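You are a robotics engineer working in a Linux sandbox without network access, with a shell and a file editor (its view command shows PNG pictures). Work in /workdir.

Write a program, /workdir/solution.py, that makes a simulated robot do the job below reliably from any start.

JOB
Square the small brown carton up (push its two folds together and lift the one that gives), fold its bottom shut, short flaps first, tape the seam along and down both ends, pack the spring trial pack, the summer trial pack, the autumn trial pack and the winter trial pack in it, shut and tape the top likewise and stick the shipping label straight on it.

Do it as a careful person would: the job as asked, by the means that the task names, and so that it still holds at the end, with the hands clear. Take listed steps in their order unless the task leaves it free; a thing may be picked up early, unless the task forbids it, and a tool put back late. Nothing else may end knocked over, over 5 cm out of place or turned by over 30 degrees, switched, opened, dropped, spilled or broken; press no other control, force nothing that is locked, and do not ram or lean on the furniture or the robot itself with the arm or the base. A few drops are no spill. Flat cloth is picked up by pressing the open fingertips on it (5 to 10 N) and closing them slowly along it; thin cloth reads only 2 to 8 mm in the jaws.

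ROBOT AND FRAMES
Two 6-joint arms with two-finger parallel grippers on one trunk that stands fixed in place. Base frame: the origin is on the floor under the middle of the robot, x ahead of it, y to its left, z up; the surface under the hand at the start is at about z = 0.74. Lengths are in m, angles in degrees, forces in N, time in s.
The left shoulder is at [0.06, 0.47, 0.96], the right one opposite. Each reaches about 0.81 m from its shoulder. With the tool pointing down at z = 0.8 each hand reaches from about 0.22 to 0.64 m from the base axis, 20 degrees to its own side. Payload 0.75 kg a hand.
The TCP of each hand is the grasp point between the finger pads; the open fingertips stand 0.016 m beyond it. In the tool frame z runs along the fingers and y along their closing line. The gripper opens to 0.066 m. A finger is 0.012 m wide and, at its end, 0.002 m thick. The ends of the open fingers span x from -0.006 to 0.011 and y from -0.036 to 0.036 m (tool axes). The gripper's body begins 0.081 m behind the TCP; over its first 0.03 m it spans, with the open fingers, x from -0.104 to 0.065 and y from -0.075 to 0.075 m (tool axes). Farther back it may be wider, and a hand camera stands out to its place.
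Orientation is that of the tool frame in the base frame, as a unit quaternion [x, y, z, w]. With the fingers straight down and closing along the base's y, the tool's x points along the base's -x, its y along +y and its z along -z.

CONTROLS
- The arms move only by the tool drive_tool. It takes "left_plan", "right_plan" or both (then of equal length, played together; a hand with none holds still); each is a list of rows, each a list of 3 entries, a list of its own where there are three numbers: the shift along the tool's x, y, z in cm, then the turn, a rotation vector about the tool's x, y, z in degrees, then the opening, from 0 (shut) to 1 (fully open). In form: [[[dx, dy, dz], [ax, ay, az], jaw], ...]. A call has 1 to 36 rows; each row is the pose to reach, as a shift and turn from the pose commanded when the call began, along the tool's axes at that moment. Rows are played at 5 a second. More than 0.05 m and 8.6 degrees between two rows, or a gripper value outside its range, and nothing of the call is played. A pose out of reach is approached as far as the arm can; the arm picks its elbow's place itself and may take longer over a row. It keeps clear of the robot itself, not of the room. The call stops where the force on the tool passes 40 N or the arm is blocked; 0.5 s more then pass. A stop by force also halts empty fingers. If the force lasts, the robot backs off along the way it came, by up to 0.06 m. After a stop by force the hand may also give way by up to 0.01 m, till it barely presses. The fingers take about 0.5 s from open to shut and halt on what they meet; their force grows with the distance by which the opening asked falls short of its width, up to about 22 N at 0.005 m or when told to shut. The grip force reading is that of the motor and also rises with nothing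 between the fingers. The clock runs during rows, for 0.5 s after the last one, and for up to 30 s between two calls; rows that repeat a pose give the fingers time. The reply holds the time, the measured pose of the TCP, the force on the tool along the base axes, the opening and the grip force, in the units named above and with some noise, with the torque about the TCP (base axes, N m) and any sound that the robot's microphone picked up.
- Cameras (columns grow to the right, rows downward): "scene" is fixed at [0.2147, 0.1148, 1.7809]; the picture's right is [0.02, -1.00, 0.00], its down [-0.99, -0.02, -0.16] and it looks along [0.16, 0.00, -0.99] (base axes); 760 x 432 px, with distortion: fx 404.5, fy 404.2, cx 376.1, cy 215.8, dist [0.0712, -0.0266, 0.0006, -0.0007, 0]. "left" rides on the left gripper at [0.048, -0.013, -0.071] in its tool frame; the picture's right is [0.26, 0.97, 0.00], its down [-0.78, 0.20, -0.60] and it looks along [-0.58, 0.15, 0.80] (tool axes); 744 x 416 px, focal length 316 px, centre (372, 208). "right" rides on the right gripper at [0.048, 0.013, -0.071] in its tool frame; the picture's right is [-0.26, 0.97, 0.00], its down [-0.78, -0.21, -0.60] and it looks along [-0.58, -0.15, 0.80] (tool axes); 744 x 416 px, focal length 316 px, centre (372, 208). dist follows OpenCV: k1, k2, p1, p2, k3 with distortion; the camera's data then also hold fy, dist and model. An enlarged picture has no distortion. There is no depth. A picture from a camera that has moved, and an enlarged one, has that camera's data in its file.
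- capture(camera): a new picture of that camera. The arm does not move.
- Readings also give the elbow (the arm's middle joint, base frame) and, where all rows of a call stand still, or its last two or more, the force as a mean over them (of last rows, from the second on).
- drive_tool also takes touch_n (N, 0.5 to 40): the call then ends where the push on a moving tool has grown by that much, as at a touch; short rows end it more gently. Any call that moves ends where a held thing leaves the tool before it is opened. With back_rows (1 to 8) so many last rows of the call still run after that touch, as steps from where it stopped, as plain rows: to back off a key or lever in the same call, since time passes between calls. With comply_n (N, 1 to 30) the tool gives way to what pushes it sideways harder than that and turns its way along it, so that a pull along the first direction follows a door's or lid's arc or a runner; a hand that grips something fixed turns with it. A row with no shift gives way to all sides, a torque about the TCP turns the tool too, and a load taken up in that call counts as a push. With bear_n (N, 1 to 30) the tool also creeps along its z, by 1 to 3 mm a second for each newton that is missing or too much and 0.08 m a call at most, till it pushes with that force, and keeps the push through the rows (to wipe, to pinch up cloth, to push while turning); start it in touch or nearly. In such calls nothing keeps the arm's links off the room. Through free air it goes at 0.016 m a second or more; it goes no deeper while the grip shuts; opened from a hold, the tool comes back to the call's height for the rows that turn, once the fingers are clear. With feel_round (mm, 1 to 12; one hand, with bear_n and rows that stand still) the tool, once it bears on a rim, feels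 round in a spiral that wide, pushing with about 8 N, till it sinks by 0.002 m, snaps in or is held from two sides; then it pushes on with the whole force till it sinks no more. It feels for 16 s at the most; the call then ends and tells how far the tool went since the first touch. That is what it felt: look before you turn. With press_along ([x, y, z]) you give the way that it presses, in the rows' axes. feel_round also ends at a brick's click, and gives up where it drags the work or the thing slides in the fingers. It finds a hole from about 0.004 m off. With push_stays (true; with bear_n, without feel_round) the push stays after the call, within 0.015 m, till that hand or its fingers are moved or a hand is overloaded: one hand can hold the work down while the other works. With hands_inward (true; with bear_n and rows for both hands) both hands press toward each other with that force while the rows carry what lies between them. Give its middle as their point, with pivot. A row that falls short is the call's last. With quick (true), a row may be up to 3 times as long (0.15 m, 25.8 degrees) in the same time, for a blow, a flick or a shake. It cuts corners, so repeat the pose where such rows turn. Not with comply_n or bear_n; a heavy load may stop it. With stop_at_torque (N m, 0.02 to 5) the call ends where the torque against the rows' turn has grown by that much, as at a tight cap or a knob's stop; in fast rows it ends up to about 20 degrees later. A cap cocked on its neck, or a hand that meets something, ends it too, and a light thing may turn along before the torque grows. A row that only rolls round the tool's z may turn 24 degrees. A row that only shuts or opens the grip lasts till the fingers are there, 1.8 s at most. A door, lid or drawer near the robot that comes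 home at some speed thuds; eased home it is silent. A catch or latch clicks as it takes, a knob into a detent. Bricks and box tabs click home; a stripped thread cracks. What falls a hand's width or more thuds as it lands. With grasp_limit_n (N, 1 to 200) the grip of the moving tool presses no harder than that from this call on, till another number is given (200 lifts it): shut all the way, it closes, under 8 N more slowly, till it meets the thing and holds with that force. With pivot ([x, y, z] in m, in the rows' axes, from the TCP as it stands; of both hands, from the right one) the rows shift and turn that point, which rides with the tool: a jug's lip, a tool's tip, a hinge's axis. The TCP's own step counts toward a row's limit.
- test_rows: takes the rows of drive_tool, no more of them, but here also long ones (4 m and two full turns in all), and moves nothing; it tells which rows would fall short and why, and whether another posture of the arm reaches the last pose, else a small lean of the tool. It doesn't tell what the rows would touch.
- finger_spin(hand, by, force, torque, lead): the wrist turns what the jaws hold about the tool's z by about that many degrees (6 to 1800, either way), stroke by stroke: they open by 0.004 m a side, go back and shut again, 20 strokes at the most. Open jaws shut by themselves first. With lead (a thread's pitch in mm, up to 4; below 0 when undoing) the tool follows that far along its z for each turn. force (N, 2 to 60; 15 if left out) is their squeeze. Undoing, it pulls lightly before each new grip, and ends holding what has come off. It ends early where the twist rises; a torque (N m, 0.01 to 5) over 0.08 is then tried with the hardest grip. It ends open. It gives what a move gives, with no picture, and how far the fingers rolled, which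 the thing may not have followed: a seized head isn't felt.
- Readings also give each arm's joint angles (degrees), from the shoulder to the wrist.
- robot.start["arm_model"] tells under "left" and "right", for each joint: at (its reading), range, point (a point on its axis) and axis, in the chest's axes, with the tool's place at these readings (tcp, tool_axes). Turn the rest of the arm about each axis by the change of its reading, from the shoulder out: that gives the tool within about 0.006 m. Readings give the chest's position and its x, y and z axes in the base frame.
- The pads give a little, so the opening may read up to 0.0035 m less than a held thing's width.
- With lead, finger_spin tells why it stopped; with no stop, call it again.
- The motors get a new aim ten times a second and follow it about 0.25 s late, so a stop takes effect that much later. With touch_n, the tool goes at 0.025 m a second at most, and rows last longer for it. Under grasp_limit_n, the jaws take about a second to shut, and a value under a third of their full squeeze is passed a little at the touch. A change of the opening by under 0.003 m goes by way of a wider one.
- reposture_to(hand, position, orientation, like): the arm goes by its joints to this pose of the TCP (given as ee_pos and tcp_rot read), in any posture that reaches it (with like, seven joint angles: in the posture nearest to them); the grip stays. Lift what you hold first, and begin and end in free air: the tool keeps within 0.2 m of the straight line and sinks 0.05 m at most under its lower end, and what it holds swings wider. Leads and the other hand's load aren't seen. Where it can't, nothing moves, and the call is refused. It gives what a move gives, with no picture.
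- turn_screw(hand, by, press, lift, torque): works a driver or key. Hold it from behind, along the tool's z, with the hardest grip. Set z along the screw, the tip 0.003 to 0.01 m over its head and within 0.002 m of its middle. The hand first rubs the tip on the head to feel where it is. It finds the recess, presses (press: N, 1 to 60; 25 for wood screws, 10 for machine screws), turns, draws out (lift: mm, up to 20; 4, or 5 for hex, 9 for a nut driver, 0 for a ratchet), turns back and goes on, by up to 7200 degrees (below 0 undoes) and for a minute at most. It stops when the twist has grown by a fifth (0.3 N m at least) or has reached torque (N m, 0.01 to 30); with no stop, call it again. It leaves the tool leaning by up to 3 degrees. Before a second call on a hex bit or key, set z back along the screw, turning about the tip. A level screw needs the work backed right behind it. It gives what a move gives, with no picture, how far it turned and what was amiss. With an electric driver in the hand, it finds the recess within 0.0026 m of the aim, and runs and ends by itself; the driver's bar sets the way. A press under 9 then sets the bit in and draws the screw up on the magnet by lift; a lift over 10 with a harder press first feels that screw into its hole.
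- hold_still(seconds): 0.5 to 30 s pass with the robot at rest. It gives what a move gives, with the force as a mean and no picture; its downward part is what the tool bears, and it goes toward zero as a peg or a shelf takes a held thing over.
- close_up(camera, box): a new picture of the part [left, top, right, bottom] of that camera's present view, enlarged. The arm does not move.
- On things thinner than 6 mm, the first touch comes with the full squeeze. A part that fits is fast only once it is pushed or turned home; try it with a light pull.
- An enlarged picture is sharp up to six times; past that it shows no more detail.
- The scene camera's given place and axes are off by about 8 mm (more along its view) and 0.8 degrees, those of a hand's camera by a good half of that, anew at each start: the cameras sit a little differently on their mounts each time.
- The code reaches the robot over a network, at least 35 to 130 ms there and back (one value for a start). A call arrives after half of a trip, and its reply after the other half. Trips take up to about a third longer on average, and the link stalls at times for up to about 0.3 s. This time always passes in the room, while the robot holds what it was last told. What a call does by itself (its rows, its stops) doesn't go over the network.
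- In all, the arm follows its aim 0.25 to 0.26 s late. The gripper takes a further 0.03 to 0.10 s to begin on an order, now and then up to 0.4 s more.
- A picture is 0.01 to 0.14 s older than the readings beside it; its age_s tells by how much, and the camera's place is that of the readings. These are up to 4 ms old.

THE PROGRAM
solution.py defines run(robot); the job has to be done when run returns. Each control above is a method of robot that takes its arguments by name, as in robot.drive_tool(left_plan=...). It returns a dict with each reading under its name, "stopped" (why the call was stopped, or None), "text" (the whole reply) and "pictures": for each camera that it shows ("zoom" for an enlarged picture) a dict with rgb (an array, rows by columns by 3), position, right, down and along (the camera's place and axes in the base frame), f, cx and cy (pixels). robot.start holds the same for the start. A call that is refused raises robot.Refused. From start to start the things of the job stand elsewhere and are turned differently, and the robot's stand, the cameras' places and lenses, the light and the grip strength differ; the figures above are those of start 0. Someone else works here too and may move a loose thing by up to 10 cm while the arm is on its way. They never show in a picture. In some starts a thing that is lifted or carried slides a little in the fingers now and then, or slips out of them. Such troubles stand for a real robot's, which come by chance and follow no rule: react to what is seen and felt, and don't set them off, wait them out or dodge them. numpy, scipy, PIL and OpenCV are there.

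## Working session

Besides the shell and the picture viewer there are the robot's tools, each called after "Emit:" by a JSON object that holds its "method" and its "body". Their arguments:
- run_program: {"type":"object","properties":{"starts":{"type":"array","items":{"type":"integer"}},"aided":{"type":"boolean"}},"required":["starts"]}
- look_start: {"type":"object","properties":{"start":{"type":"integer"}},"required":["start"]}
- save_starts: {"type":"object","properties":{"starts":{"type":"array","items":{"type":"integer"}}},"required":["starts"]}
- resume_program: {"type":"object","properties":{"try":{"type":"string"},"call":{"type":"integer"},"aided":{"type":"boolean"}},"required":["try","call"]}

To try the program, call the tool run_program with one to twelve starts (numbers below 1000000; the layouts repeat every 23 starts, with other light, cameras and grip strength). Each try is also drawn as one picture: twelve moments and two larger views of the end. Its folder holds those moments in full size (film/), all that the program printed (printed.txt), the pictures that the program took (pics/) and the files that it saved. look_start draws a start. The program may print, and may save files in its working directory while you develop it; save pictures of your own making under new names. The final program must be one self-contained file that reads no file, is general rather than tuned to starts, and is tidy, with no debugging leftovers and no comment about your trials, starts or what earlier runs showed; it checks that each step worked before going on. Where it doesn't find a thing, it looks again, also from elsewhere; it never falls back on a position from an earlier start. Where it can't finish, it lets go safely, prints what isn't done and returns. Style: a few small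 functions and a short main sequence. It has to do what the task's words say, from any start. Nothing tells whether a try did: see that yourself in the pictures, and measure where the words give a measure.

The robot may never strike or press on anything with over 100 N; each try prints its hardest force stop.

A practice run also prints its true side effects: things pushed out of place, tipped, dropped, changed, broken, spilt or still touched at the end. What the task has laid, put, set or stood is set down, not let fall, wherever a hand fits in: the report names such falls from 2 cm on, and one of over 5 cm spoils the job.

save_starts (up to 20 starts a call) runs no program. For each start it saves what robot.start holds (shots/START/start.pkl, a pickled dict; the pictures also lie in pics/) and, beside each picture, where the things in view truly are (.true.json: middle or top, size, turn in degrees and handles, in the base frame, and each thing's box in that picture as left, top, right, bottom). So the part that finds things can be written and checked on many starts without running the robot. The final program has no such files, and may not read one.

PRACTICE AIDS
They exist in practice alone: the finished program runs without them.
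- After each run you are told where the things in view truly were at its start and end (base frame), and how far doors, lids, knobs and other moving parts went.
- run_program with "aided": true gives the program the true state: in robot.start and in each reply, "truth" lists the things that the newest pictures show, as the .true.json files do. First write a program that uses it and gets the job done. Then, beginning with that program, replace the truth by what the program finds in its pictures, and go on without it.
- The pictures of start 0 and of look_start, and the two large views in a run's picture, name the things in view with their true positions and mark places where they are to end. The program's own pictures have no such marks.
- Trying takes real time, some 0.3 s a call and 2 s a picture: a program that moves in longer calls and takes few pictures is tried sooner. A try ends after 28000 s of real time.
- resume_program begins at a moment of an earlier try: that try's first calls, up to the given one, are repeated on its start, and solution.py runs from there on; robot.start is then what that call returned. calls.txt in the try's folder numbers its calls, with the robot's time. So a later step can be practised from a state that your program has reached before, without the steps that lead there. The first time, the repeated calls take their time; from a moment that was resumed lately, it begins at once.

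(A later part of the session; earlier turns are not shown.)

View /workdir/tmp/m0.png

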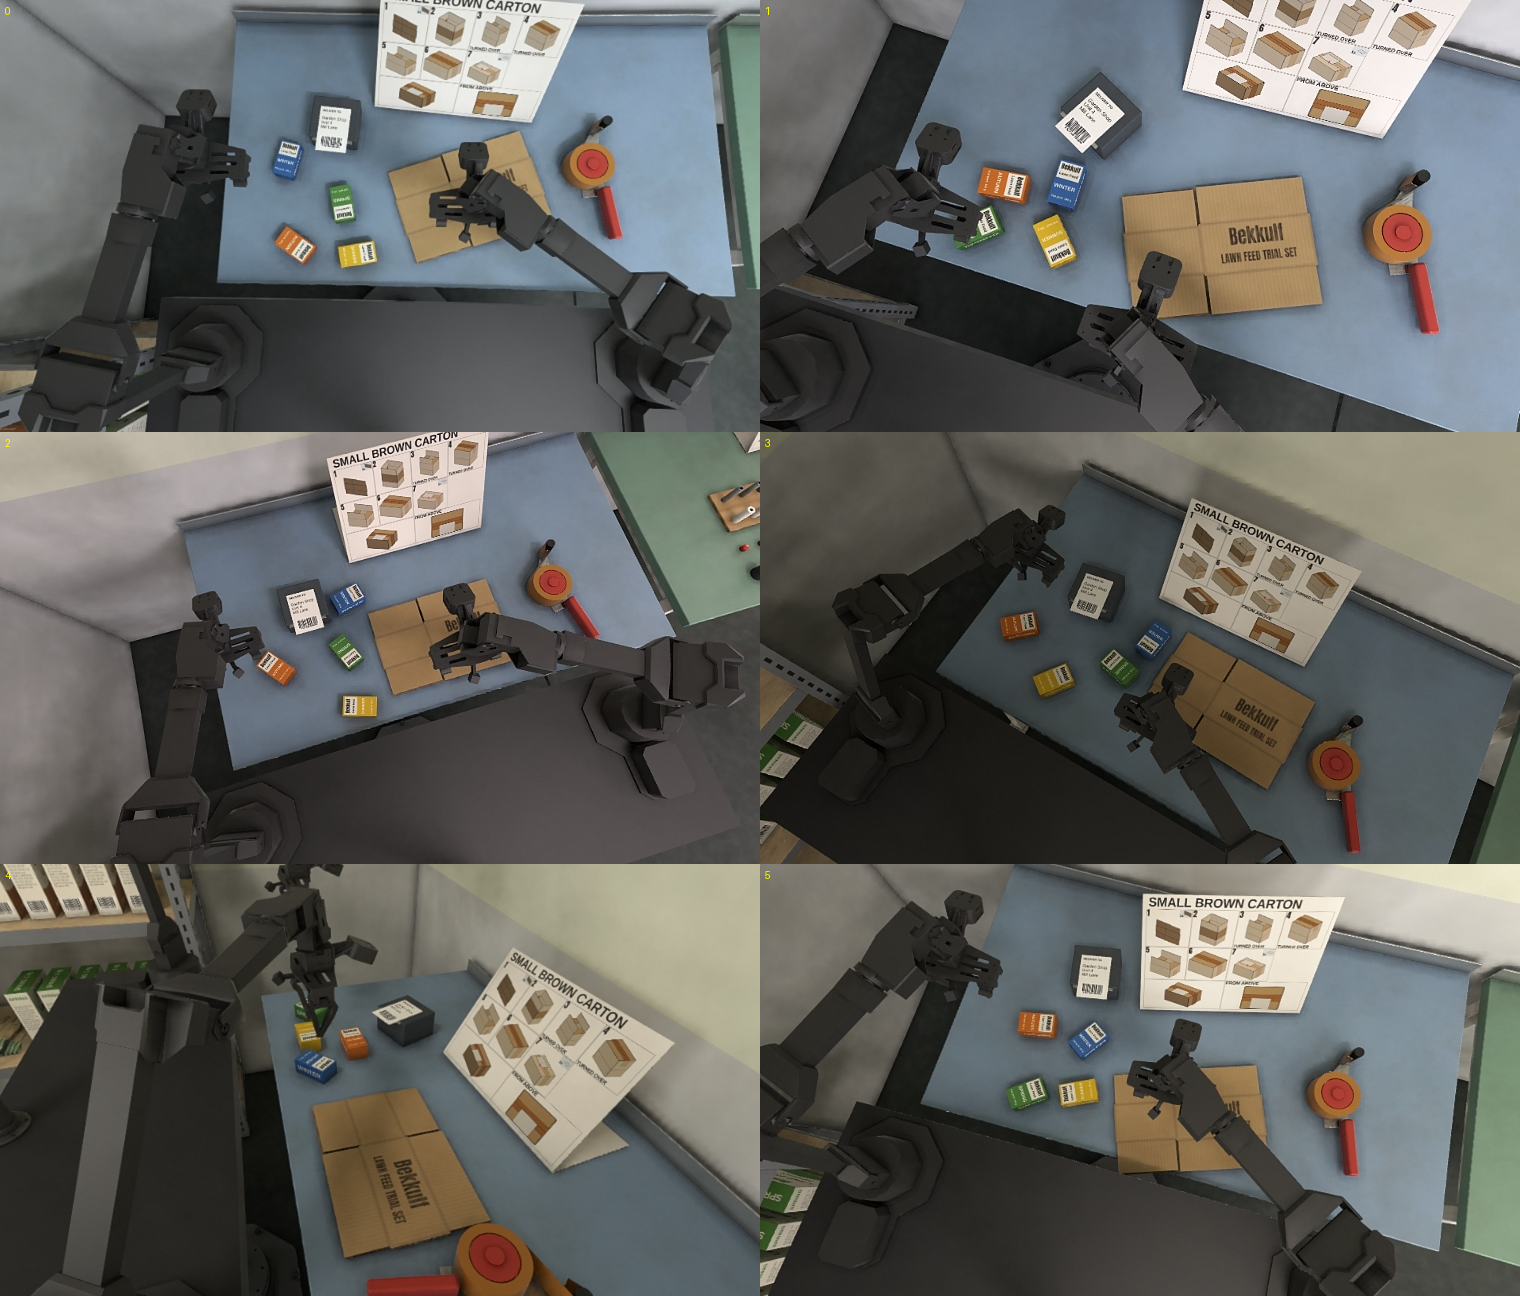

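View /workdir/tmp/m6.png

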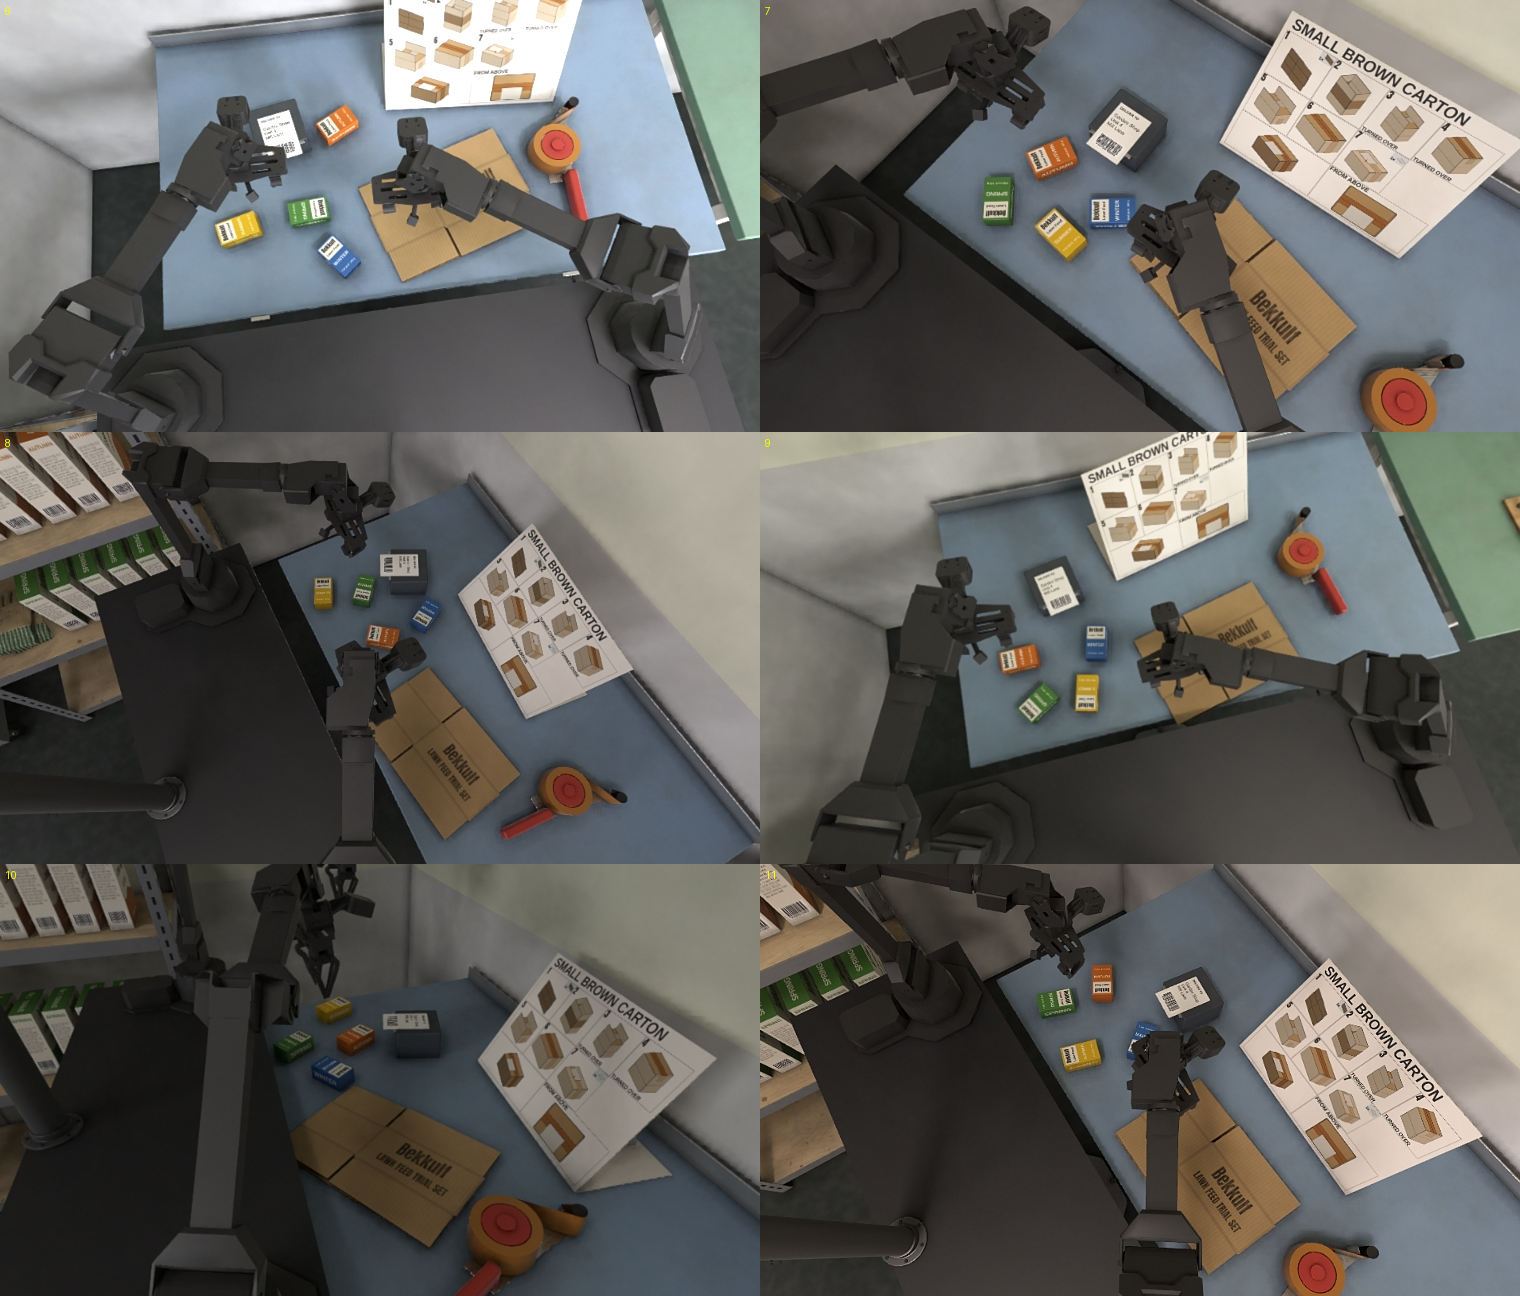

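View /workdir/tmp/m12.png

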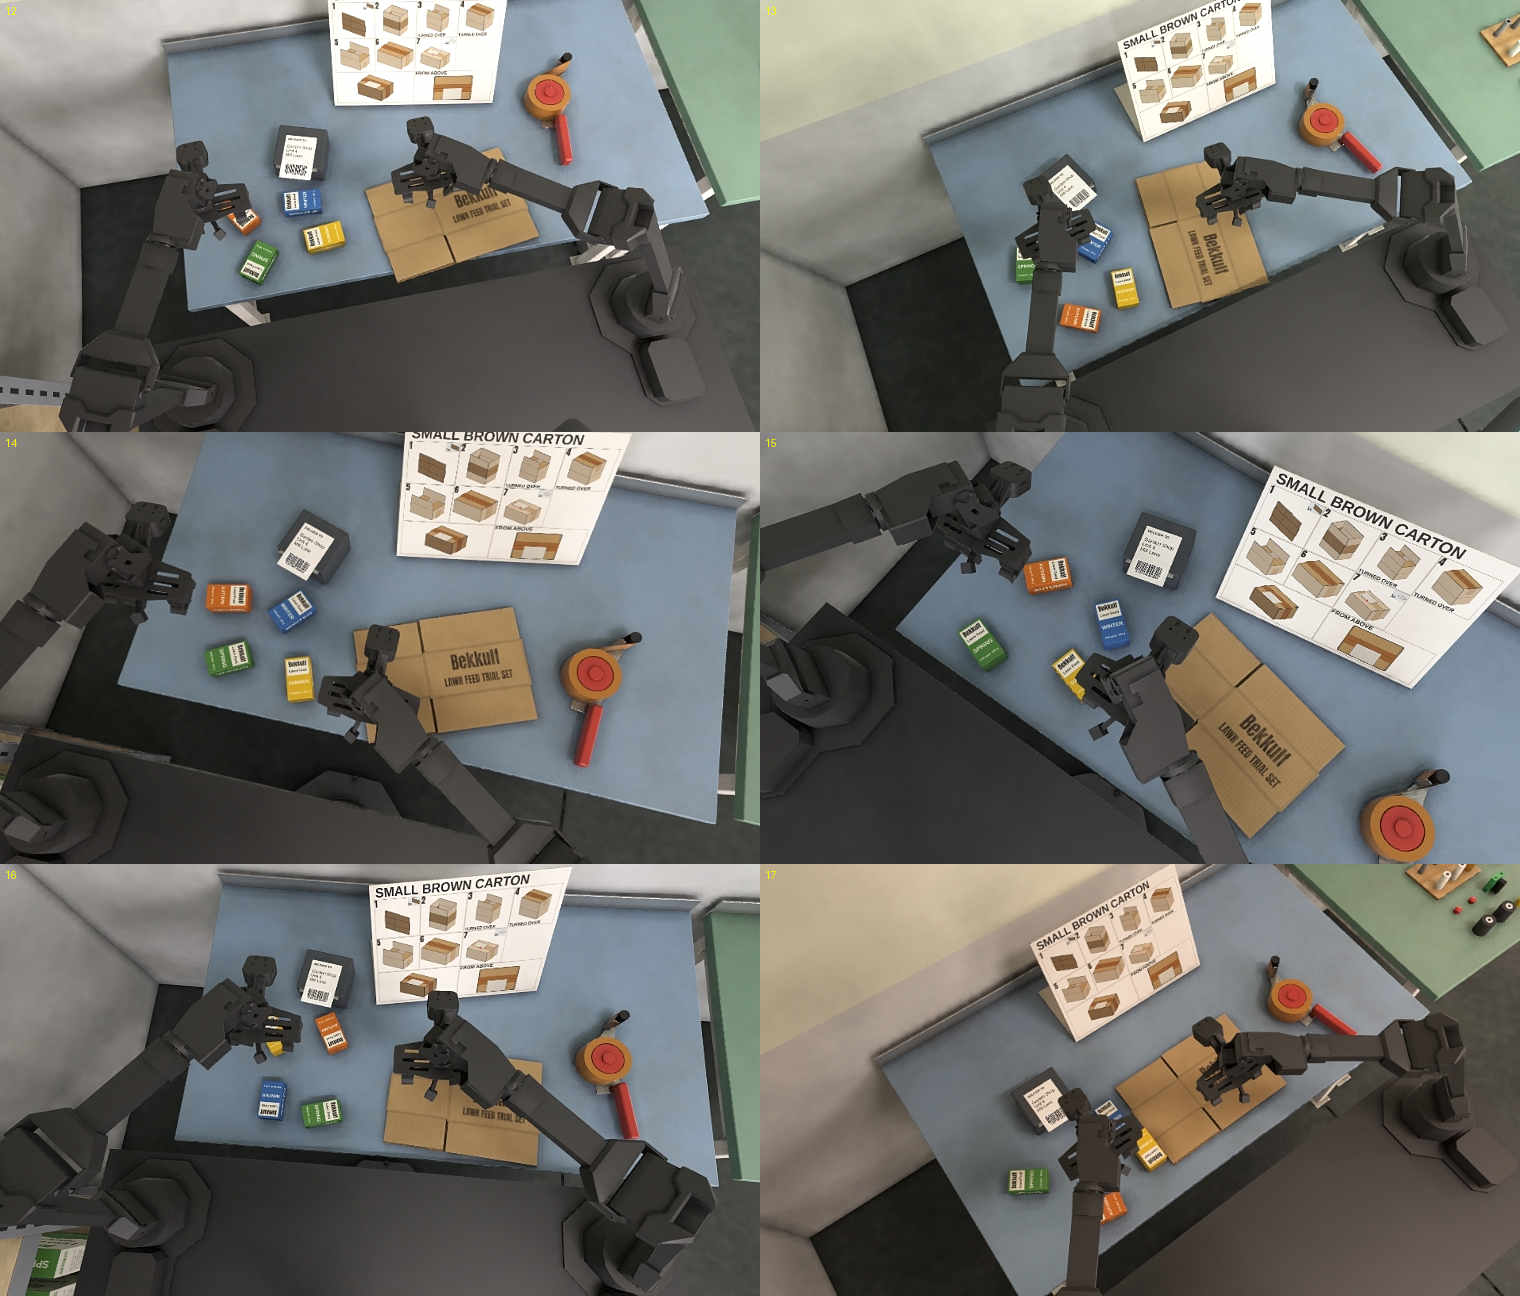

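Emit:
{"method": "save_starts", "body": {"starts": [20,21,22,23,24,27,33,36,46]}}

```text
shots/20: start.pkl, pics/000_scene.true.json, pics/000_right.true.json, pics/000_left.true.json
shots/21: start.pkl, pics/000_scene.true.json, pics/000_right.true.json, pics/000_left.true.json
shots/22: start.pkl, pics/000_scene.true.json, pics/000_right.true.json, pics/000_left.true.json
shots/23: start.pkl, pics/000_scene.true.json, pics/000_right.true.json, pics/000_left.true.json
shots/24: start.pkl, pics/000_scene.true.json, pics/000_right.true.json, pics/000_left.true.json
shots/27: start.pkl, pics/000_scene.true.json, pics/000_right.true.json, pics/000_left.true.json
shots/33: start.pkl, pics/000_scene.true.json, pics/000_right.true.json, pics/000_left.true.json
shots/36: start.pkl, pics/000_scene.true.json, pics/000_right.true.json, pics/000_left.true.json
shots/46: start.pkl, pics/000_scene.true.json, pics/000_right.true.json, pics/000_left.true.json
```

```bash
cd /workdir; python3 -c "
import pickle, numpy as np
from PIL import Image, ImageDraw
W=Image.new('RGB',(1520,1728))
for i,s in enumerate([18,19,20,21,22,23,27,36]):
    d=pickle.load(open(f'shots/{s}/start.pkl','rb'))
    im=Image.fromarray(d['pictures']['scene']['rgb'])
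    ImageDraw.Draw(im).text((5,5),str(s),fill=(255,255,0))
    W.paste(im,((i%2)*760,(i//2)*432))
W.save(f'tmp/m18.png')
"
python3 -c "
import json,pickle,numpy as np
names=set()
for s in list(range(25))+[27,33,36,46]:
    T={}
    for c in ['scene','left','right']:
        for x in json.load(open(f'/workdir/shots/{s}/pics/000_{c}.true.json'))['things']:
            T[x['name']]=x; names.add(x['name'])
    d=pickle.load(open(f'/workdir/shots/{s}/start.pkl','rb'))
    p=d['pictures']['scene']
    f=lambda n: (T[n].get('centre',T[n].get('top'))[:2],T[n].get('yaw')) if n in T else None
    print(s,'in',f('small brown carton inside'),'lab',f('shipping label'),'leaf',f('leaflet'),'cam',p['position'].round(2),[ (n,f(n)) for n in T if 'tape' in n])
print(names)
"
```

```text
0 in ([0.38, -0.063], -72.0) lab ([0.596, 0.231], -95.0) leaf None cam [0.21 0.11 1.78] []
1 in ([0.43, -0.101], -66.0) lab ([0.652, 0.165], -118.0) leaf None cam [ 0.31 -0.04  1.84] []
2 in ([0.355, -0.045], -90.0) lab ([0.555, 0.23], -90.0) leaf None cam [0.16 0.17 1.82] []
3 in ([0.454, -0.094], -93.0) lab ([0.565, 0.259], -80.0) leaf None cam [ 0.04 -0.18  2.14] []
4 in ([0.406, -0.1], -91.0) lab ([0.604, 0.239], -70.0) leaf None cam [ 0.26 -0.7   1.41] []
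5 in ([0.284, -0.083], -71.0) lab ([0.625, 0.184], -80.0) leaf ([0.744, -0.125], -76.0) cam [ 0.18 -0.06  1.78] []
6 in ([0.343, -0.099], -74.0) lab ([0.603, 0.214], -80.0) leaf None cam [0.12 0.06 1.81] []
7 in ([0.425, -0.056], -105.0) lab ([0.555, 0.23], -90.0) leaf None cam [ 0.17 -0.1   1.79] []
8 in ([0.362, -0.111], -81.0) lab ([0.575, 0.329], -117.0) leaf None cam [ 0.19 -0.24  1.79] []
9 in ([0.291, -0.086], -77.0) lab ([0.588, 0.224], -79.0) leaf None cam [0.15 0.11 1.78] []
10 in ([0.272, -0.116], -56.0) lab ([0.526, 0.193], -108.0) leaf None cam [ 0.15 -0.72  1.38] []
11 in ([0.343, -0.122], -88.0) lab ([0.575, 0.172], -97.0) leaf None cam [ 0.18 -0.27  1.77] []
12 in ([0.325, -0.068], -82.0) lab ([0.566, 0.208], -107.0) leaf None cam [-0.07  0.13  2.09] []
13 in ([0.477, -0.011], 170.0) lab ([0.613, 0.222], -72.0) leaf None cam [0.05 0.3  2.16] []
14 in ([0.42, -0.113], -69.0) lab ([0.674, 0.184], -108.0) leaf None cam [ 0.26 -0.07  1.83] []
15 in ([0.416, -0.055], -104.0) lab ([0.617, 0.159], -76.0) leaf None cam [ 0.19 -0.1   1.84] []
16 in ([0.317, -0.099], -94.0) lab ([0.615, 0.195], -99.0) leaf ([0.729, -0.133], -80.0) cam [0.16 0.01 1.77] []
17 in ([0.405, -0.045], -90.0) lab ([0.605, 0.23], -90.0) leaf None cam [0.09 0.35 2.1 ] []
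18 in ([0.365, -0.11], -67.0) lab ([0.588, 0.172], -94.0) leaf None cam [ 0.2  -0.25  1.8 ] []
19 in ([0.395, -0.091], -62.0) lab ([0.664, 0.191], -101.0) leaf None cam [ 0.26 -0.11  1.75] []
20 in ([0.355, -0.045], -90.0) lab ([0.555, 0.23], -90.0) leaf None cam [ 0.18 -0.02  1.81] []
21 in ([0.368, -0.083], -82.0) lab ([0.543, 0.276], -90.0) leaf None cam [0.12 0.1  1.76] []
22 in ([0.449, -0.022], -99.0) lab ([0.575, 0.302], -111.0) leaf None cam [0.34 0.03 1.83] []
23 in ([0.38, -0.063], -72.0) lab ([0.596, 0.231], -95.0) leaf None cam [0.23 0.08 1.78] []
24 in ([0.43, -0.101], -66.0) lab ([0.652, 0.165], -118.0) leaf None cam [ 0.4  -0.65  1.59] []
27 in ([0.406, -0.1], -91.0) lab ([0.604, 0.239], -70.0) leaf None cam [ 0.31 -0.19  1.78] []
33 in ([0.272, -0.116], -56.0) lab ([0.526, 0.193], -108.0) leaf None cam [0.   0.13 1.76] []
36 in ([0.477, -0.011], 170.0) lab ([0.613, 0.222], -72.0) leaf None cam [ 0.11 -0.21  2.18] []
46 in ([0.38, -0.063], -72.0) lab ([0.596, 0.232], -95.0) leaf None cam [0.06 0.15 2.1 ] []
{'small brown carton front bottom flap', 'spring trial pack', 'leaflet', 'autumn trial pack', 'small brown carton back top flap', 'summer trial pack', 'small brown carton back bottom flap', 'label feeder', 'shipping label', 'small brown carton back wall', 'small brown carton left top flap', 'small brown carton right bottom flap', 'small brown carton left wall', 'small brown carton left bottom flap', 'small brown carton front top flap', 'small brown carton', 'small brown carton right wall', 'small brown carton inside', 'winter trial pack'}
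```

View /workdir/tmp/m18.png

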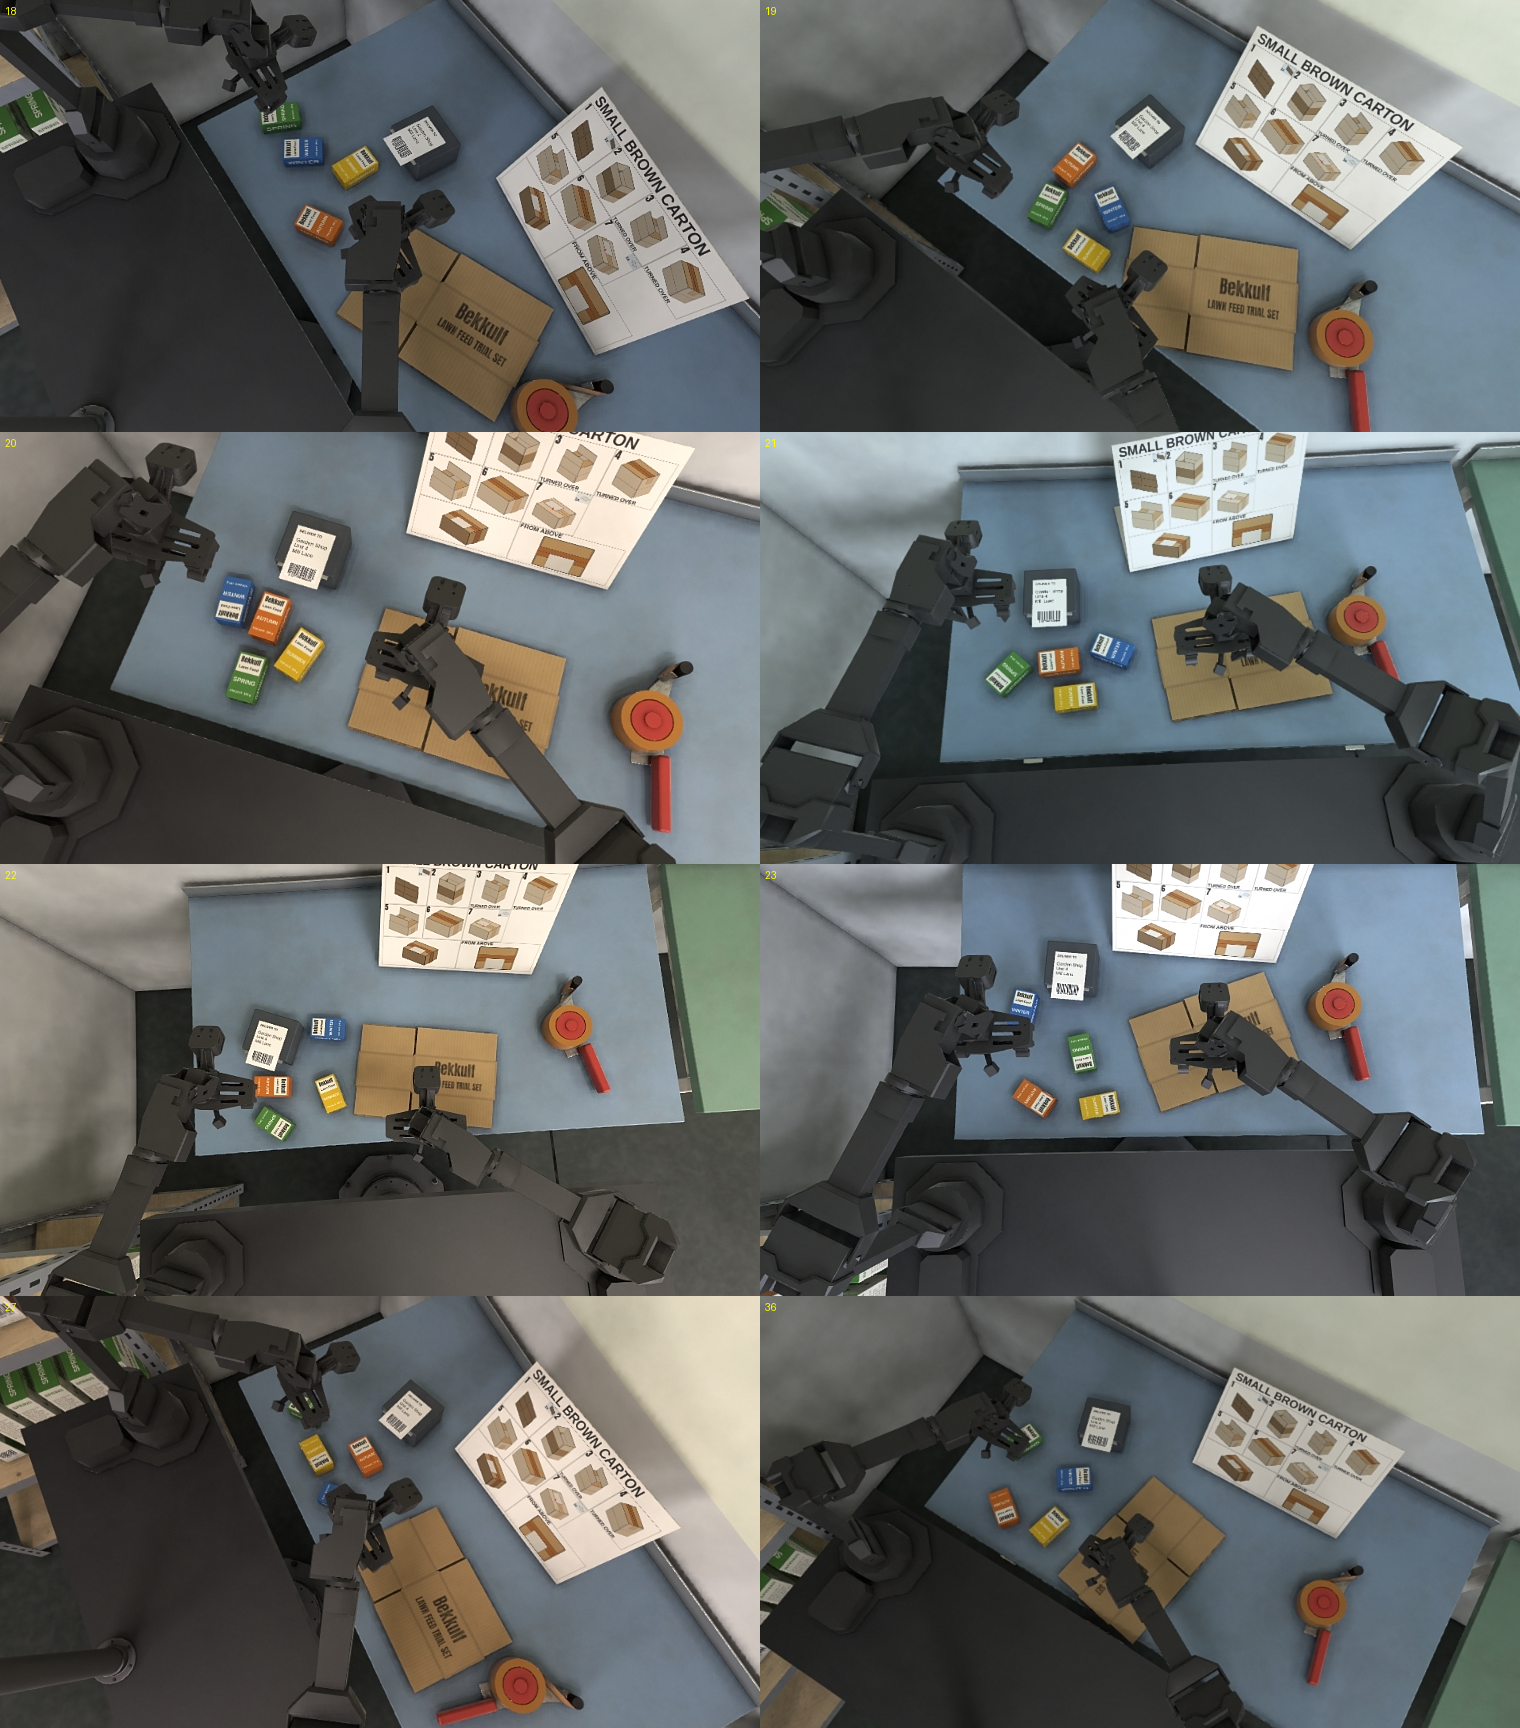

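```bash
cd /workdir; cat > solution.py <<'EOF'
import numpy as np, os, sys, time
def run(robot):
    print(os.getcwd(), sys.version)
    print([a for a in dir(robot) if not a.startswith('_')])
    r=robot.close_up(camera='scene', box=[370,20,600,150])
    print(r['text']); print({k:(v if k!='pictures' else {c:{a:b for a,b in p.items() if a!='rgb'} for c,p in v.items()}) for k,v in r.items() if k!='text'})
    print(r['pictures']['zoom']['rgb'].shape)
    robot.close_up(camera='scene', box=[380,25,480,95])
    robot.close_up(camera='scene', box=[470,25,590,95])
    robot.close_up(camera='scene', box=[380,80,560,150])
    robot.close_up(camera='scene', box=[520,170,680,320])
    robot.close_up(camera='scene', box=[290,70,390,140])
EOF
```

```text
(no output)
```

Emit:
{"method": "run_program", "body": {"starts": [5], "aided": true}}

```text
start 5: the program ran to its end; ended at 1 s after 6 calls; force stops 0; side effects: none; picture: runs/004_start5/film.png
truly, at the start (base frame, m): spring trial pack middle [0.301, 0.263, 0.76], turned -143.0 degrees; small brown carton inside top [0.284, -0.083, 0.818], turned -71.0 degrees; summer trial pack middle [0.338, 0.142, 0.76], turned 25.0 degrees; autumn trial pack middle [0.481, 0.297, 0.76], turned -169.0 degrees; winter trial pack middle [0.476, 0.159, 0.76], turned -125.0 degrees; shipping label middle [0.625, 0.184, 0.815], turned -80.0 degrees; small brown carton left wall middle [0.315, -0.035, 0.748], turned to 2.0 degrees (shut 90.0, open 0.0); small brown carton left top flap middle [0.395, -0.008, 0.748], turned to 0.0 degrees (shut 90.0, open 0.0); small brown carton front top flap middle [0.41, -0.04, 0.742], turned to 0.0 degrees (shut 90.0, open 0.0); small brown carton left bottom flap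 middle [0.235, -0.063, 0.748], turned to 0.0 degrees (shut 90.0, open 0.0); small brown carton front bottom flap middle [0.242, -0.097, 0.742], turned to 0.0 degrees (shut 90.0, open 0.0); small brown carton back wall middle [0.375, -0.211, 0.751], turned to 178.0 degrees (shut 90.0, open 0.0); small brown carton back top flap middle [0.459, -0.182, 0.751], turned to 0.0 degrees (shut 90.0, open 0.0); small brown carton back bottom flap middle [0.291, -0.239, 0.751], turned to 0.0 degrees (shut 90.0, open 0.0); label feeder middle [0.651, 0.188, 0.777], turned -80.0 degrees; leaflet middle [0.744, -0.125, 0.873], turned -76.0 degrees
truly, at the end (base frame, m): spring trial pack middle [0.301, 0.263, 0.76], turned -143.0 degrees; small brown carton inside top [0.284, -0.083, 0.818], turned -71.0 degrees; summer trial pack middle [0.338, 0.142, 0.76], turned 25.0 degrees; autumn trial pack middle [0.481, 0.297, 0.76], turned -169.0 degrees; winter trial pack middle [0.476, 0.159, 0.76], turned -125.0 degrees; shipping label middle [0.625, 0.184, 0.815], turned -80.0 degrees; small brown carton left wall middle [0.315, -0.035, 0.748], turned to 2.0 degrees (shut 90.0, open 0.0); small brown carton left top flap middle [0.395, -0.008, 0.748], turned to 0.0 degrees (shut 90.0, open 0.0); small brown carton front top flap middle [0.41, -0.04, 0.742], turned to 0.0 degrees (shut 90.0, open 0.0); small brown carton left bottom flap middle [0.235, -0.063, 0.748], turned to 0.0 degrees (shut 90.0, open 0.0); small brown carton front bottom flap middle [0.242, -0.097, 0.742], turned to 0.0 degrees (shut 90.0, open 0.0); small brown carton back wall middle [0.375, -0.211, 0.751], turned to 178.0 degrees (shut 90.0, open 0.0); small brown carton back top flap middle [0.459,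 -0.182, 0.751], turned to 0.0 degrees (shut 90.0, open 0.0); small brown carton back bottom flap middle [0.291, -0.239, 0.751], turned to 0.0 degrees (shut 90.0, open 0.0); label feeder middle [0.651, 0.188, 0.777], turned -80.0 degrees; leaflet middle [0.744, -0.125, 0.873], turned -76.0 degrees
truly, parts that move: small brown carton left wall turns from 90 (shut) to 0 (open) degrees: 2 at the start, 2 to 2 on the way, 2 at the end; small brown carton left top flap turns from 90 (shut) to 0 (open) degrees: 0 at the start, 0 to 0 on the way, 0 at the end; small brown carton front top flap turns from 90 (shut) to 0 (open) degrees: 0 at the start, 0 to 0 on the way, 0 at the end; small brown carton left bottom flap turns from 90 (shut) to 0 (open) degrees: 0 at the start, 0 to 0 on the way, 0 at the end; small brown carton front bottom flap turns from 90 (shut) to 0 (open) degrees: 0 at the start, 0 to 0 on the way, 0 at the end; small brown carton back wall turns from 90 (shut) to 0 (open) degrees: 178 at the start, 178 to 178 on the way, 178 at the end; small brown carton back top flap turns from 90 (shut) to 0 (open) degrees: 0 at the start, 0 to 0 on the way, 0 at the end; small brown carton back bottom flap turns from 90 (shut) to 0 (open) degrees: 0 at the start, 0 to 0 on the way, 0 at the end
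e': 'shipping label', 'centre': [0.625, 0.184, 0.815], 'size': [0.076, 0.114, 0.0], 'yaw': -80.0, 'tilt': 0, 'foot_top_z': [0.814, 0.816]}, {'name': 'small brown carton left wall', 'centre': [0.315, -0.035, 0.748], 'moves': 'turns', 'axis': [-0.95, -0.32, 0.0], 'pivot': [0.339, -0.107, 0.749], 'now': 2.0, 'shut_open': [90.0, 0.0]}, {'name': 'small brown carton left top flap', 'centre': [0.395, -0.008, 0.748], 'handles': [[0.424, 0.001, 0.748]], 'moves': 'turns', 'axis': [-0.32, 0.95, -0.03], 'pivot': [0.359, -0.02, 0.748], 'now': 0.0, 'shut_open': [90.0, 0.0]}, {'name': 'small brown carton front top flap', 'centre': [0.41, -0.04, 0.742], 'handles': [[0.439, -0.031, 0.742]], 'moves': 'turns', 'axis': [0.32, -0.95, 0.0], 'pivot': [0.374, -0.052, 0.742], 'now': 0.0, 'shut_open': [90.0, 0.0]}, {'name': 'small brown carton left bottom flap', 'centre': [0.235, -0.063, 0.748], 'handles': [[0.214, -0.095, 0.749]], 'moves': 'turns', 'axis': [0.32, -0.95, 0.03], 'pivot': [0.271, -0.051, 0.748], 'now': 0.0, 'shut_open': [90.0, 0.0]}, {'name': 'small brown carton front bottom flap', 'centre': [0.242, -0.097, 0.742], 'handles': [[0.203, -0.073, 0.742]], 'moves': 'turns', 'axis': [-0.32, 0.95, 0.0], 'pivot': [0.278, -0.085, 0.742], 'now': 0.0, 'shut_open': [90.0, 0.0]}, {'name': 'small brown carton back wall', 'centre': [0.375, -0.211, 0.751], 'moves': 'turns', 'axis': [-0.95, -0.32, 0.0], 'pivot': [0.41, -0.315, 0.749], 'now': 178.0, 'shut_open': [90.0, 0.0]}, {'name': 'small brown carton back top flap', 'centre': [0.459, -0.182, 0.751], 'handles': [[0.487, -0.172, 0.751]], 'moves': 'turns', 'axis': [-0.32, 0.95, 0.0], 'pivot': [0.423, -0.194, 0.751], 'now': 0.0, 'shut_open': [90.0, 0.0]}, {'name': 'small brown carton back bottom flap', 'centre': [0.291, -0.239, 0.751], 'handles': [[0.274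, -0.283, 0.751]], 'moves': 'turns', 'axis': [0.32, -0.95, 0.0], 'pivot': [0.327, -0.227, 0.751], 'now': 0.0, 'shut_open': [90.0, 0.0]}, {'name': 'label feeder', 'centre': [0.651, 0.188, 0.777], 'size': [0.12, 0.118, 0.075], 'yaw': -80.0, 'tilt': 0, 'foot_top_z': [0.74, 0.815]}, {'name': 'leaflet', 'centre': [0.744, -0.125, 0.873], 'size': [0.42, 0.193, 0.265], 'yaw': -76.0, 'tilt': 0, 'foot_top_z': [0.74, 1.005]}], 'pictures': {'zoom': {'position': array([ 0.1838, -0.0551,  1.7804]), 'right': array([ 0.2614, -0.9652,  0.    ]), 'down': array([-0.9382, -0.2541, -0.235 ]), 'along': array([ 0.2268,  0.0614, -0.972 ]), 'f': 1388.4, 'cx': 20.4, 'cy': 650.9, 'age_s': 0.082}}}
(434, 760, 3)
```

```bash
cd /workdir; ls -R runs/004_start5; head -c 1500 runs/004_start5/printed.txt; cat runs/004_start5/calls.txt; cat > tmp/mont.py <<'EOF'
import sys
from PIL import Image, ImageDraw
out=sys.argv[1]; cols=int(sys.argv[2]); w=int(sys.argv[3]); files=sys.argv[4:]
ims=[Image.open(f).convert('RGB') for f in files]
ims=[im.resize((w,int(im.height*w/im.width)),Image.LANCZOS) for im in ims]
h=max(im.height for im in ims)
W=Image.new('RGB',(w*cols,h*((len(ims)+cols-1)//cols)))
for i,(im,f) in enumerate(zip(ims,files)):
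    ImageDraw.Draw(im).text((3,3),f.split('/')[-1],fill=(255,255,0))
    W.paste(im,((i%cols)*w,(i//cols)*h))
W.save(out)
EOF
python3 tmp/mont.py tmp/a.png 2 760 runs/004_start5/pics/*zoom*.png
```

```text
runs/004_start5:
calls.txt
film
film.png
pics
printed.txt
solution.py

runs/004_start5/film:
00_0s.png
01_0s.png
02_0s.png
03_0s.png
04_0s.png
05_0s.png
06_1s.png
07_1s.png
08_1s.png
09_1s.png
10_1s.png
11_1s.png

runs/004_start5/pics:
000_left.json
000_left.png
000_right.json
000_right.png
000_scene.json
000_scene.png
001_zoom.json
001_zoom.png
002_zoom.json
002_zoom.png
003_zoom.json
003_zoom.png
004_zoom.json
004_zoom.png
005_zoom.json
005_zoom.png
006_zoom.json
006_zoom.png
/workdir/runs/004_start5 3.13.15 (main, Aug  5 2026, 12:25:43) [GCC 15.3.0]
['Refused', 'start']
3.36 times; it has an f, cx and cy of its own
{'stopped': None, '3.36 times; it has an f, cx and cy of its own': '', 'truth': [{'name': 'spring trial pack', 'centre': [0.301, 0.263, 0.76], 'size': [0.052, 0.09, 0.04], 'yaw': -143.0, 'tilt': 0, 'foot_top_z': [0.74, 0.78]}, {'name': 'small brown carton inside', 'top': [0.284, -0.083, 0.818], 'size': [0.208, 0.138], 'yaw': -71.0}, {'name': 'summer trial pack', 'centre': [0.338, 0.142, 0.76], 'size': [0.052, 0.09, 0.04], 'yaw': 25.0, 'tilt': 0, 'foot_top_z': [0.74, 0.78]}, {'name': 'autumn trial pack', 'centre': [0.481, 0.297, 0.76], 'size': [0.052, 0.09, 0.04], 'yaw': -169.0, 'tilt': 0, 'foot_top_z': [0.74, 0.78]}, {'name': 'winter trial pack', 'centre': [0.476, 0.159, 0.76], 'size': [0.052, 0.09, 0.04], 'yaw': -125.0, 'tilt': 0, 'foot_top_z': [0.74, 0.78]}, {'name': 'shipping label', 'centre': [0.625, 0.184, 0.815], 'size': [0.076, 0.114, 0.0], 'yaw': -80.0, 'tilt': 0, 'foot_top_z': [0.814, 0.816]}, {'name': 'small brown carton left wall', 'centre': [0.315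, -0.035, 0.748], 'moves': 'turns', 'axis': [-0.95, -0.32, 0.0], 'pivot': [0.339, -0.107, 0.749], 'now': 2.0, 'shut_open': [90.0, 0.0]}, {'name': 'small brown carton left top flap', 'centre': [0.395, -0.008, 0.748], 'handles': [[0.424, 0.001, 0.748]], 'moves': 'turns', 'axis': [-0.32, 0.95, -0.03], 'pivot': [0.359, -0.02, 0.748], 'now': 0.0, 'shut_open': [90.0, 0.0]}, {'name': 'sma1 0.1 s close_up
2 0.2 s close_up
3 0.3 s close_up
4 0.4 s close_up
5 0.5 s close_up
6 0.6 s close_up
```

View /workdir/tmp/a.png

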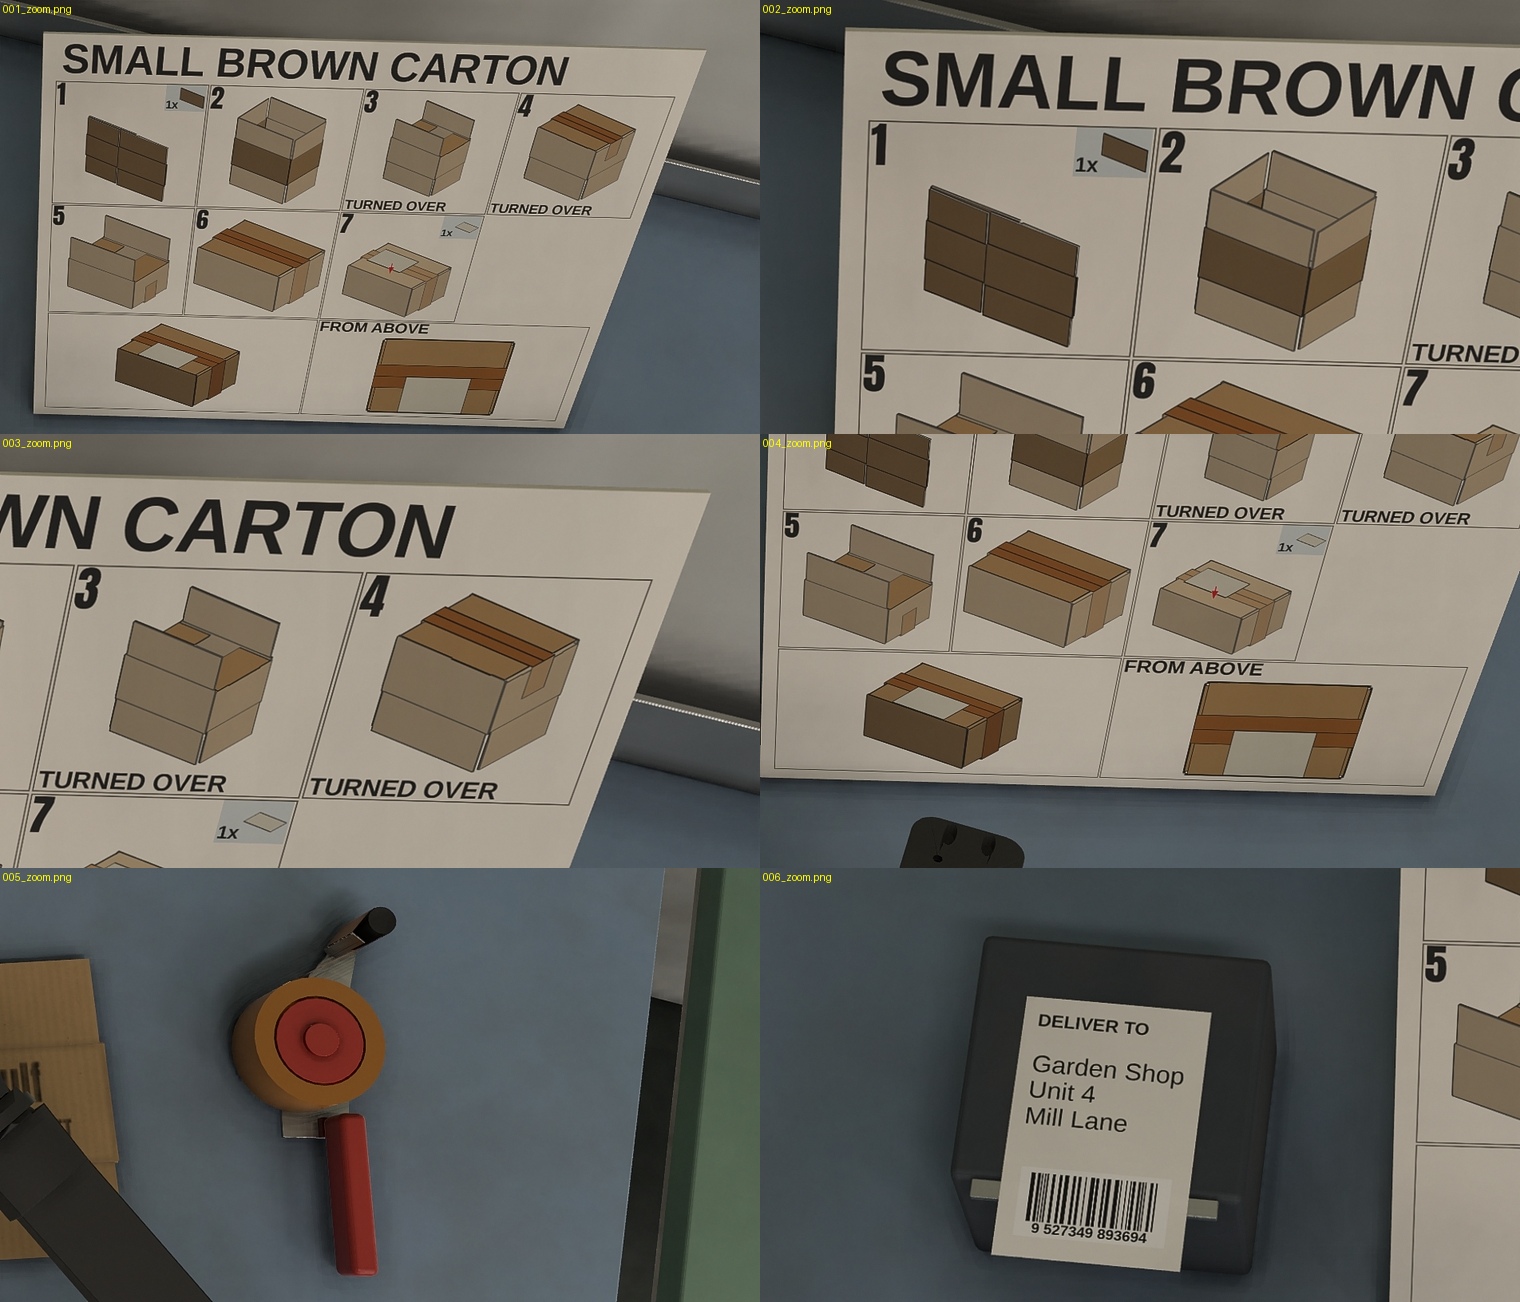

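```bash
cd /workdir; mkdir -p src; cat > src/dev0.py <<'EOF'
import numpy as np, time, pickle, cv2
from scipy.spatial.transform import Rotation as Rot, Slerp
np.set_printoptions(precision=4, suppress=True, linewidth=200)
def unit(v):
    v=np.array(v,float); return v/np.linalg.norm(v)
def frame(z,y=None,x=None):
    z=unit(z)
    if y is not None:
        y=np.array(y,float); y=unit(y-z*(y@z)); x=np.cross(y,z)
    else:
        x=np.array(x,float); x=unit(x-z*(x@z)); y=np.cross(z,x)
    return np.column_stack([x,y,z])
DOWN=frame([0,0,-1],[0,1,0])
def Rz(a): return Rot.from_euler('z',a,degrees=True).as_matrix()
def Rv(ax,a): return Rot.from_rotvec(unit(ax)*np.radians(a)).as_matrix()
class Rig:
    def __init__(s,robot):
        s.r=robot; s.last=robot.start; s.cmd={}; s.jaw={}
        for h in ('left','right'):
            s.cmd[h]=s.pose(h); s.jaw[h]=1.0 if s.last[h+'_gripper_width']>0.06 else 0.0
    def pose(s,h):
        return np.array(s.last[h+'_ee_pos']),Rot.from_quat(s.last[h+'_tcp_rot']).as_matrix()
    def play(s,paths,**kw):
        n=max(len(p) for p in paths.values())
        paths={h:p+[p[-1]]*(n-len(p)) for h,p in paths.items()}
        for k in range(0,n,36):
            args={}
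            for h,p in paths.items():
                p0,R0=s.cmd[h]
                args[h+'_plan']=[[list(map(float,R0.T@(q-p0)*100)),list(map(float,Rot.from_matrix(R0.T@R).as_rotvec(degrees=True))),float(j)] for q,R,j in p[k:k+36]]
            s.last=s.r.drive_tool(**args,**kw)
            for h,p in paths.items():
                q,R,j=p[k:k+36][-1]
                s.cmd[h]=(q,R); s.jaw[h]=j
            if s.last['stopped']:
                print('STOP',s.last['stopped'])
                for h in paths: s.cmd[h]=s.pose(h)
                break
        return s.last
    def line(s,h,ways,step=0.03,ang=7):
        p0,R0=s.cmd[h]; j0=s.jaw[h]; out=[]
        for w in ways:
            p,R,j=(list(w)+[None,None])[:3]
            p=p0 if p is None else np.array(p,float); R=R0 if R is None else R; j=j0 if j is None else j
            rv=Rot.from_matrix(R0.T@R).as_rotvec()
            n=int(max(1,np.ceil(np.linalg.norm(p-p0)/step),np.ceil(np.degrees(np.linalg.norm(rv))/ang)))
            for i in range(1,n+1):
                t=i/n; out.append((p0+(p-p0)*t,R0@Rot.from_rotvec(rv*t).as_matrix(),j))
            p0,R0,j0=p,R,j
        return out
    def go(s,h,*ways,step=0.03,ang=7,**kw):
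        return s.play({h:s.line(h,ways,step,ang)},**kw)
    def both(s,lw,rw,step=0.03,ang=7,**kw):
        return s.play({'left':s.line('left',lw,step,ang),'right':s.line('right',rw,step,ang)},**kw)
    def show(s,h,tag=''):
        p,R=s.pose(h); q,Q=s.cmd[h]
        print(tag,h,'t',s.last['clock'],'p',p,'err',(p-q)*1000,'rot',Rot.from_matrix(R@Q.T).as_rotvec(degrees=True).round(1),'F',s.last[h+'_ft_force'],'w',s.last[h+'_gripper_width'],'j',s.last[h+'_joint angles'])
EOF
cat > tmp/e1.py <<'EOF'
def run(robot):
    g=Rig(robot)
    r=g.both([([0.35,0.35,1.05],DOWN)],[([0.35,-0.35,1.05],DOWN)])
    print(r['text']); print([k for k in r]); print(list(r['pictures']))
    g.show('left'); g.show('right')
    robot.capture(camera='scene')
    for p,R in [([0.42,-0.44,0.92],DOWN),([0.52,-0.44,0.86],DOWN),([0.40,-0.44,0.85],DOWN),
        ([0.50,-0.36,0.84],frame([0,-0.5,-1],x=[0,1,0])),
        ([0.50,-0.36,0.92],DOWN),([0.5,-0.55,0.92],DOWN),
        ([0.50,-0.55,0.84],frame([0,0.5,-1],x=[0,-1,0])),
        ([0.55,-0.53,0.80],frame([0,0.7,-1],x=[0,-1,0])),
        ([0.45,-0.53,0.80],frame([0,0.7,-1],x=[0,-1,0])),
        ]:
        t=time.time()
        g.go('right',(p,R)); g.show('right'); print(time.time()-t)
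        robot.capture(camera='right')
EOF
cat src/dev0.py tmp/e1.py > solution.py
```

```text
(no output)
```

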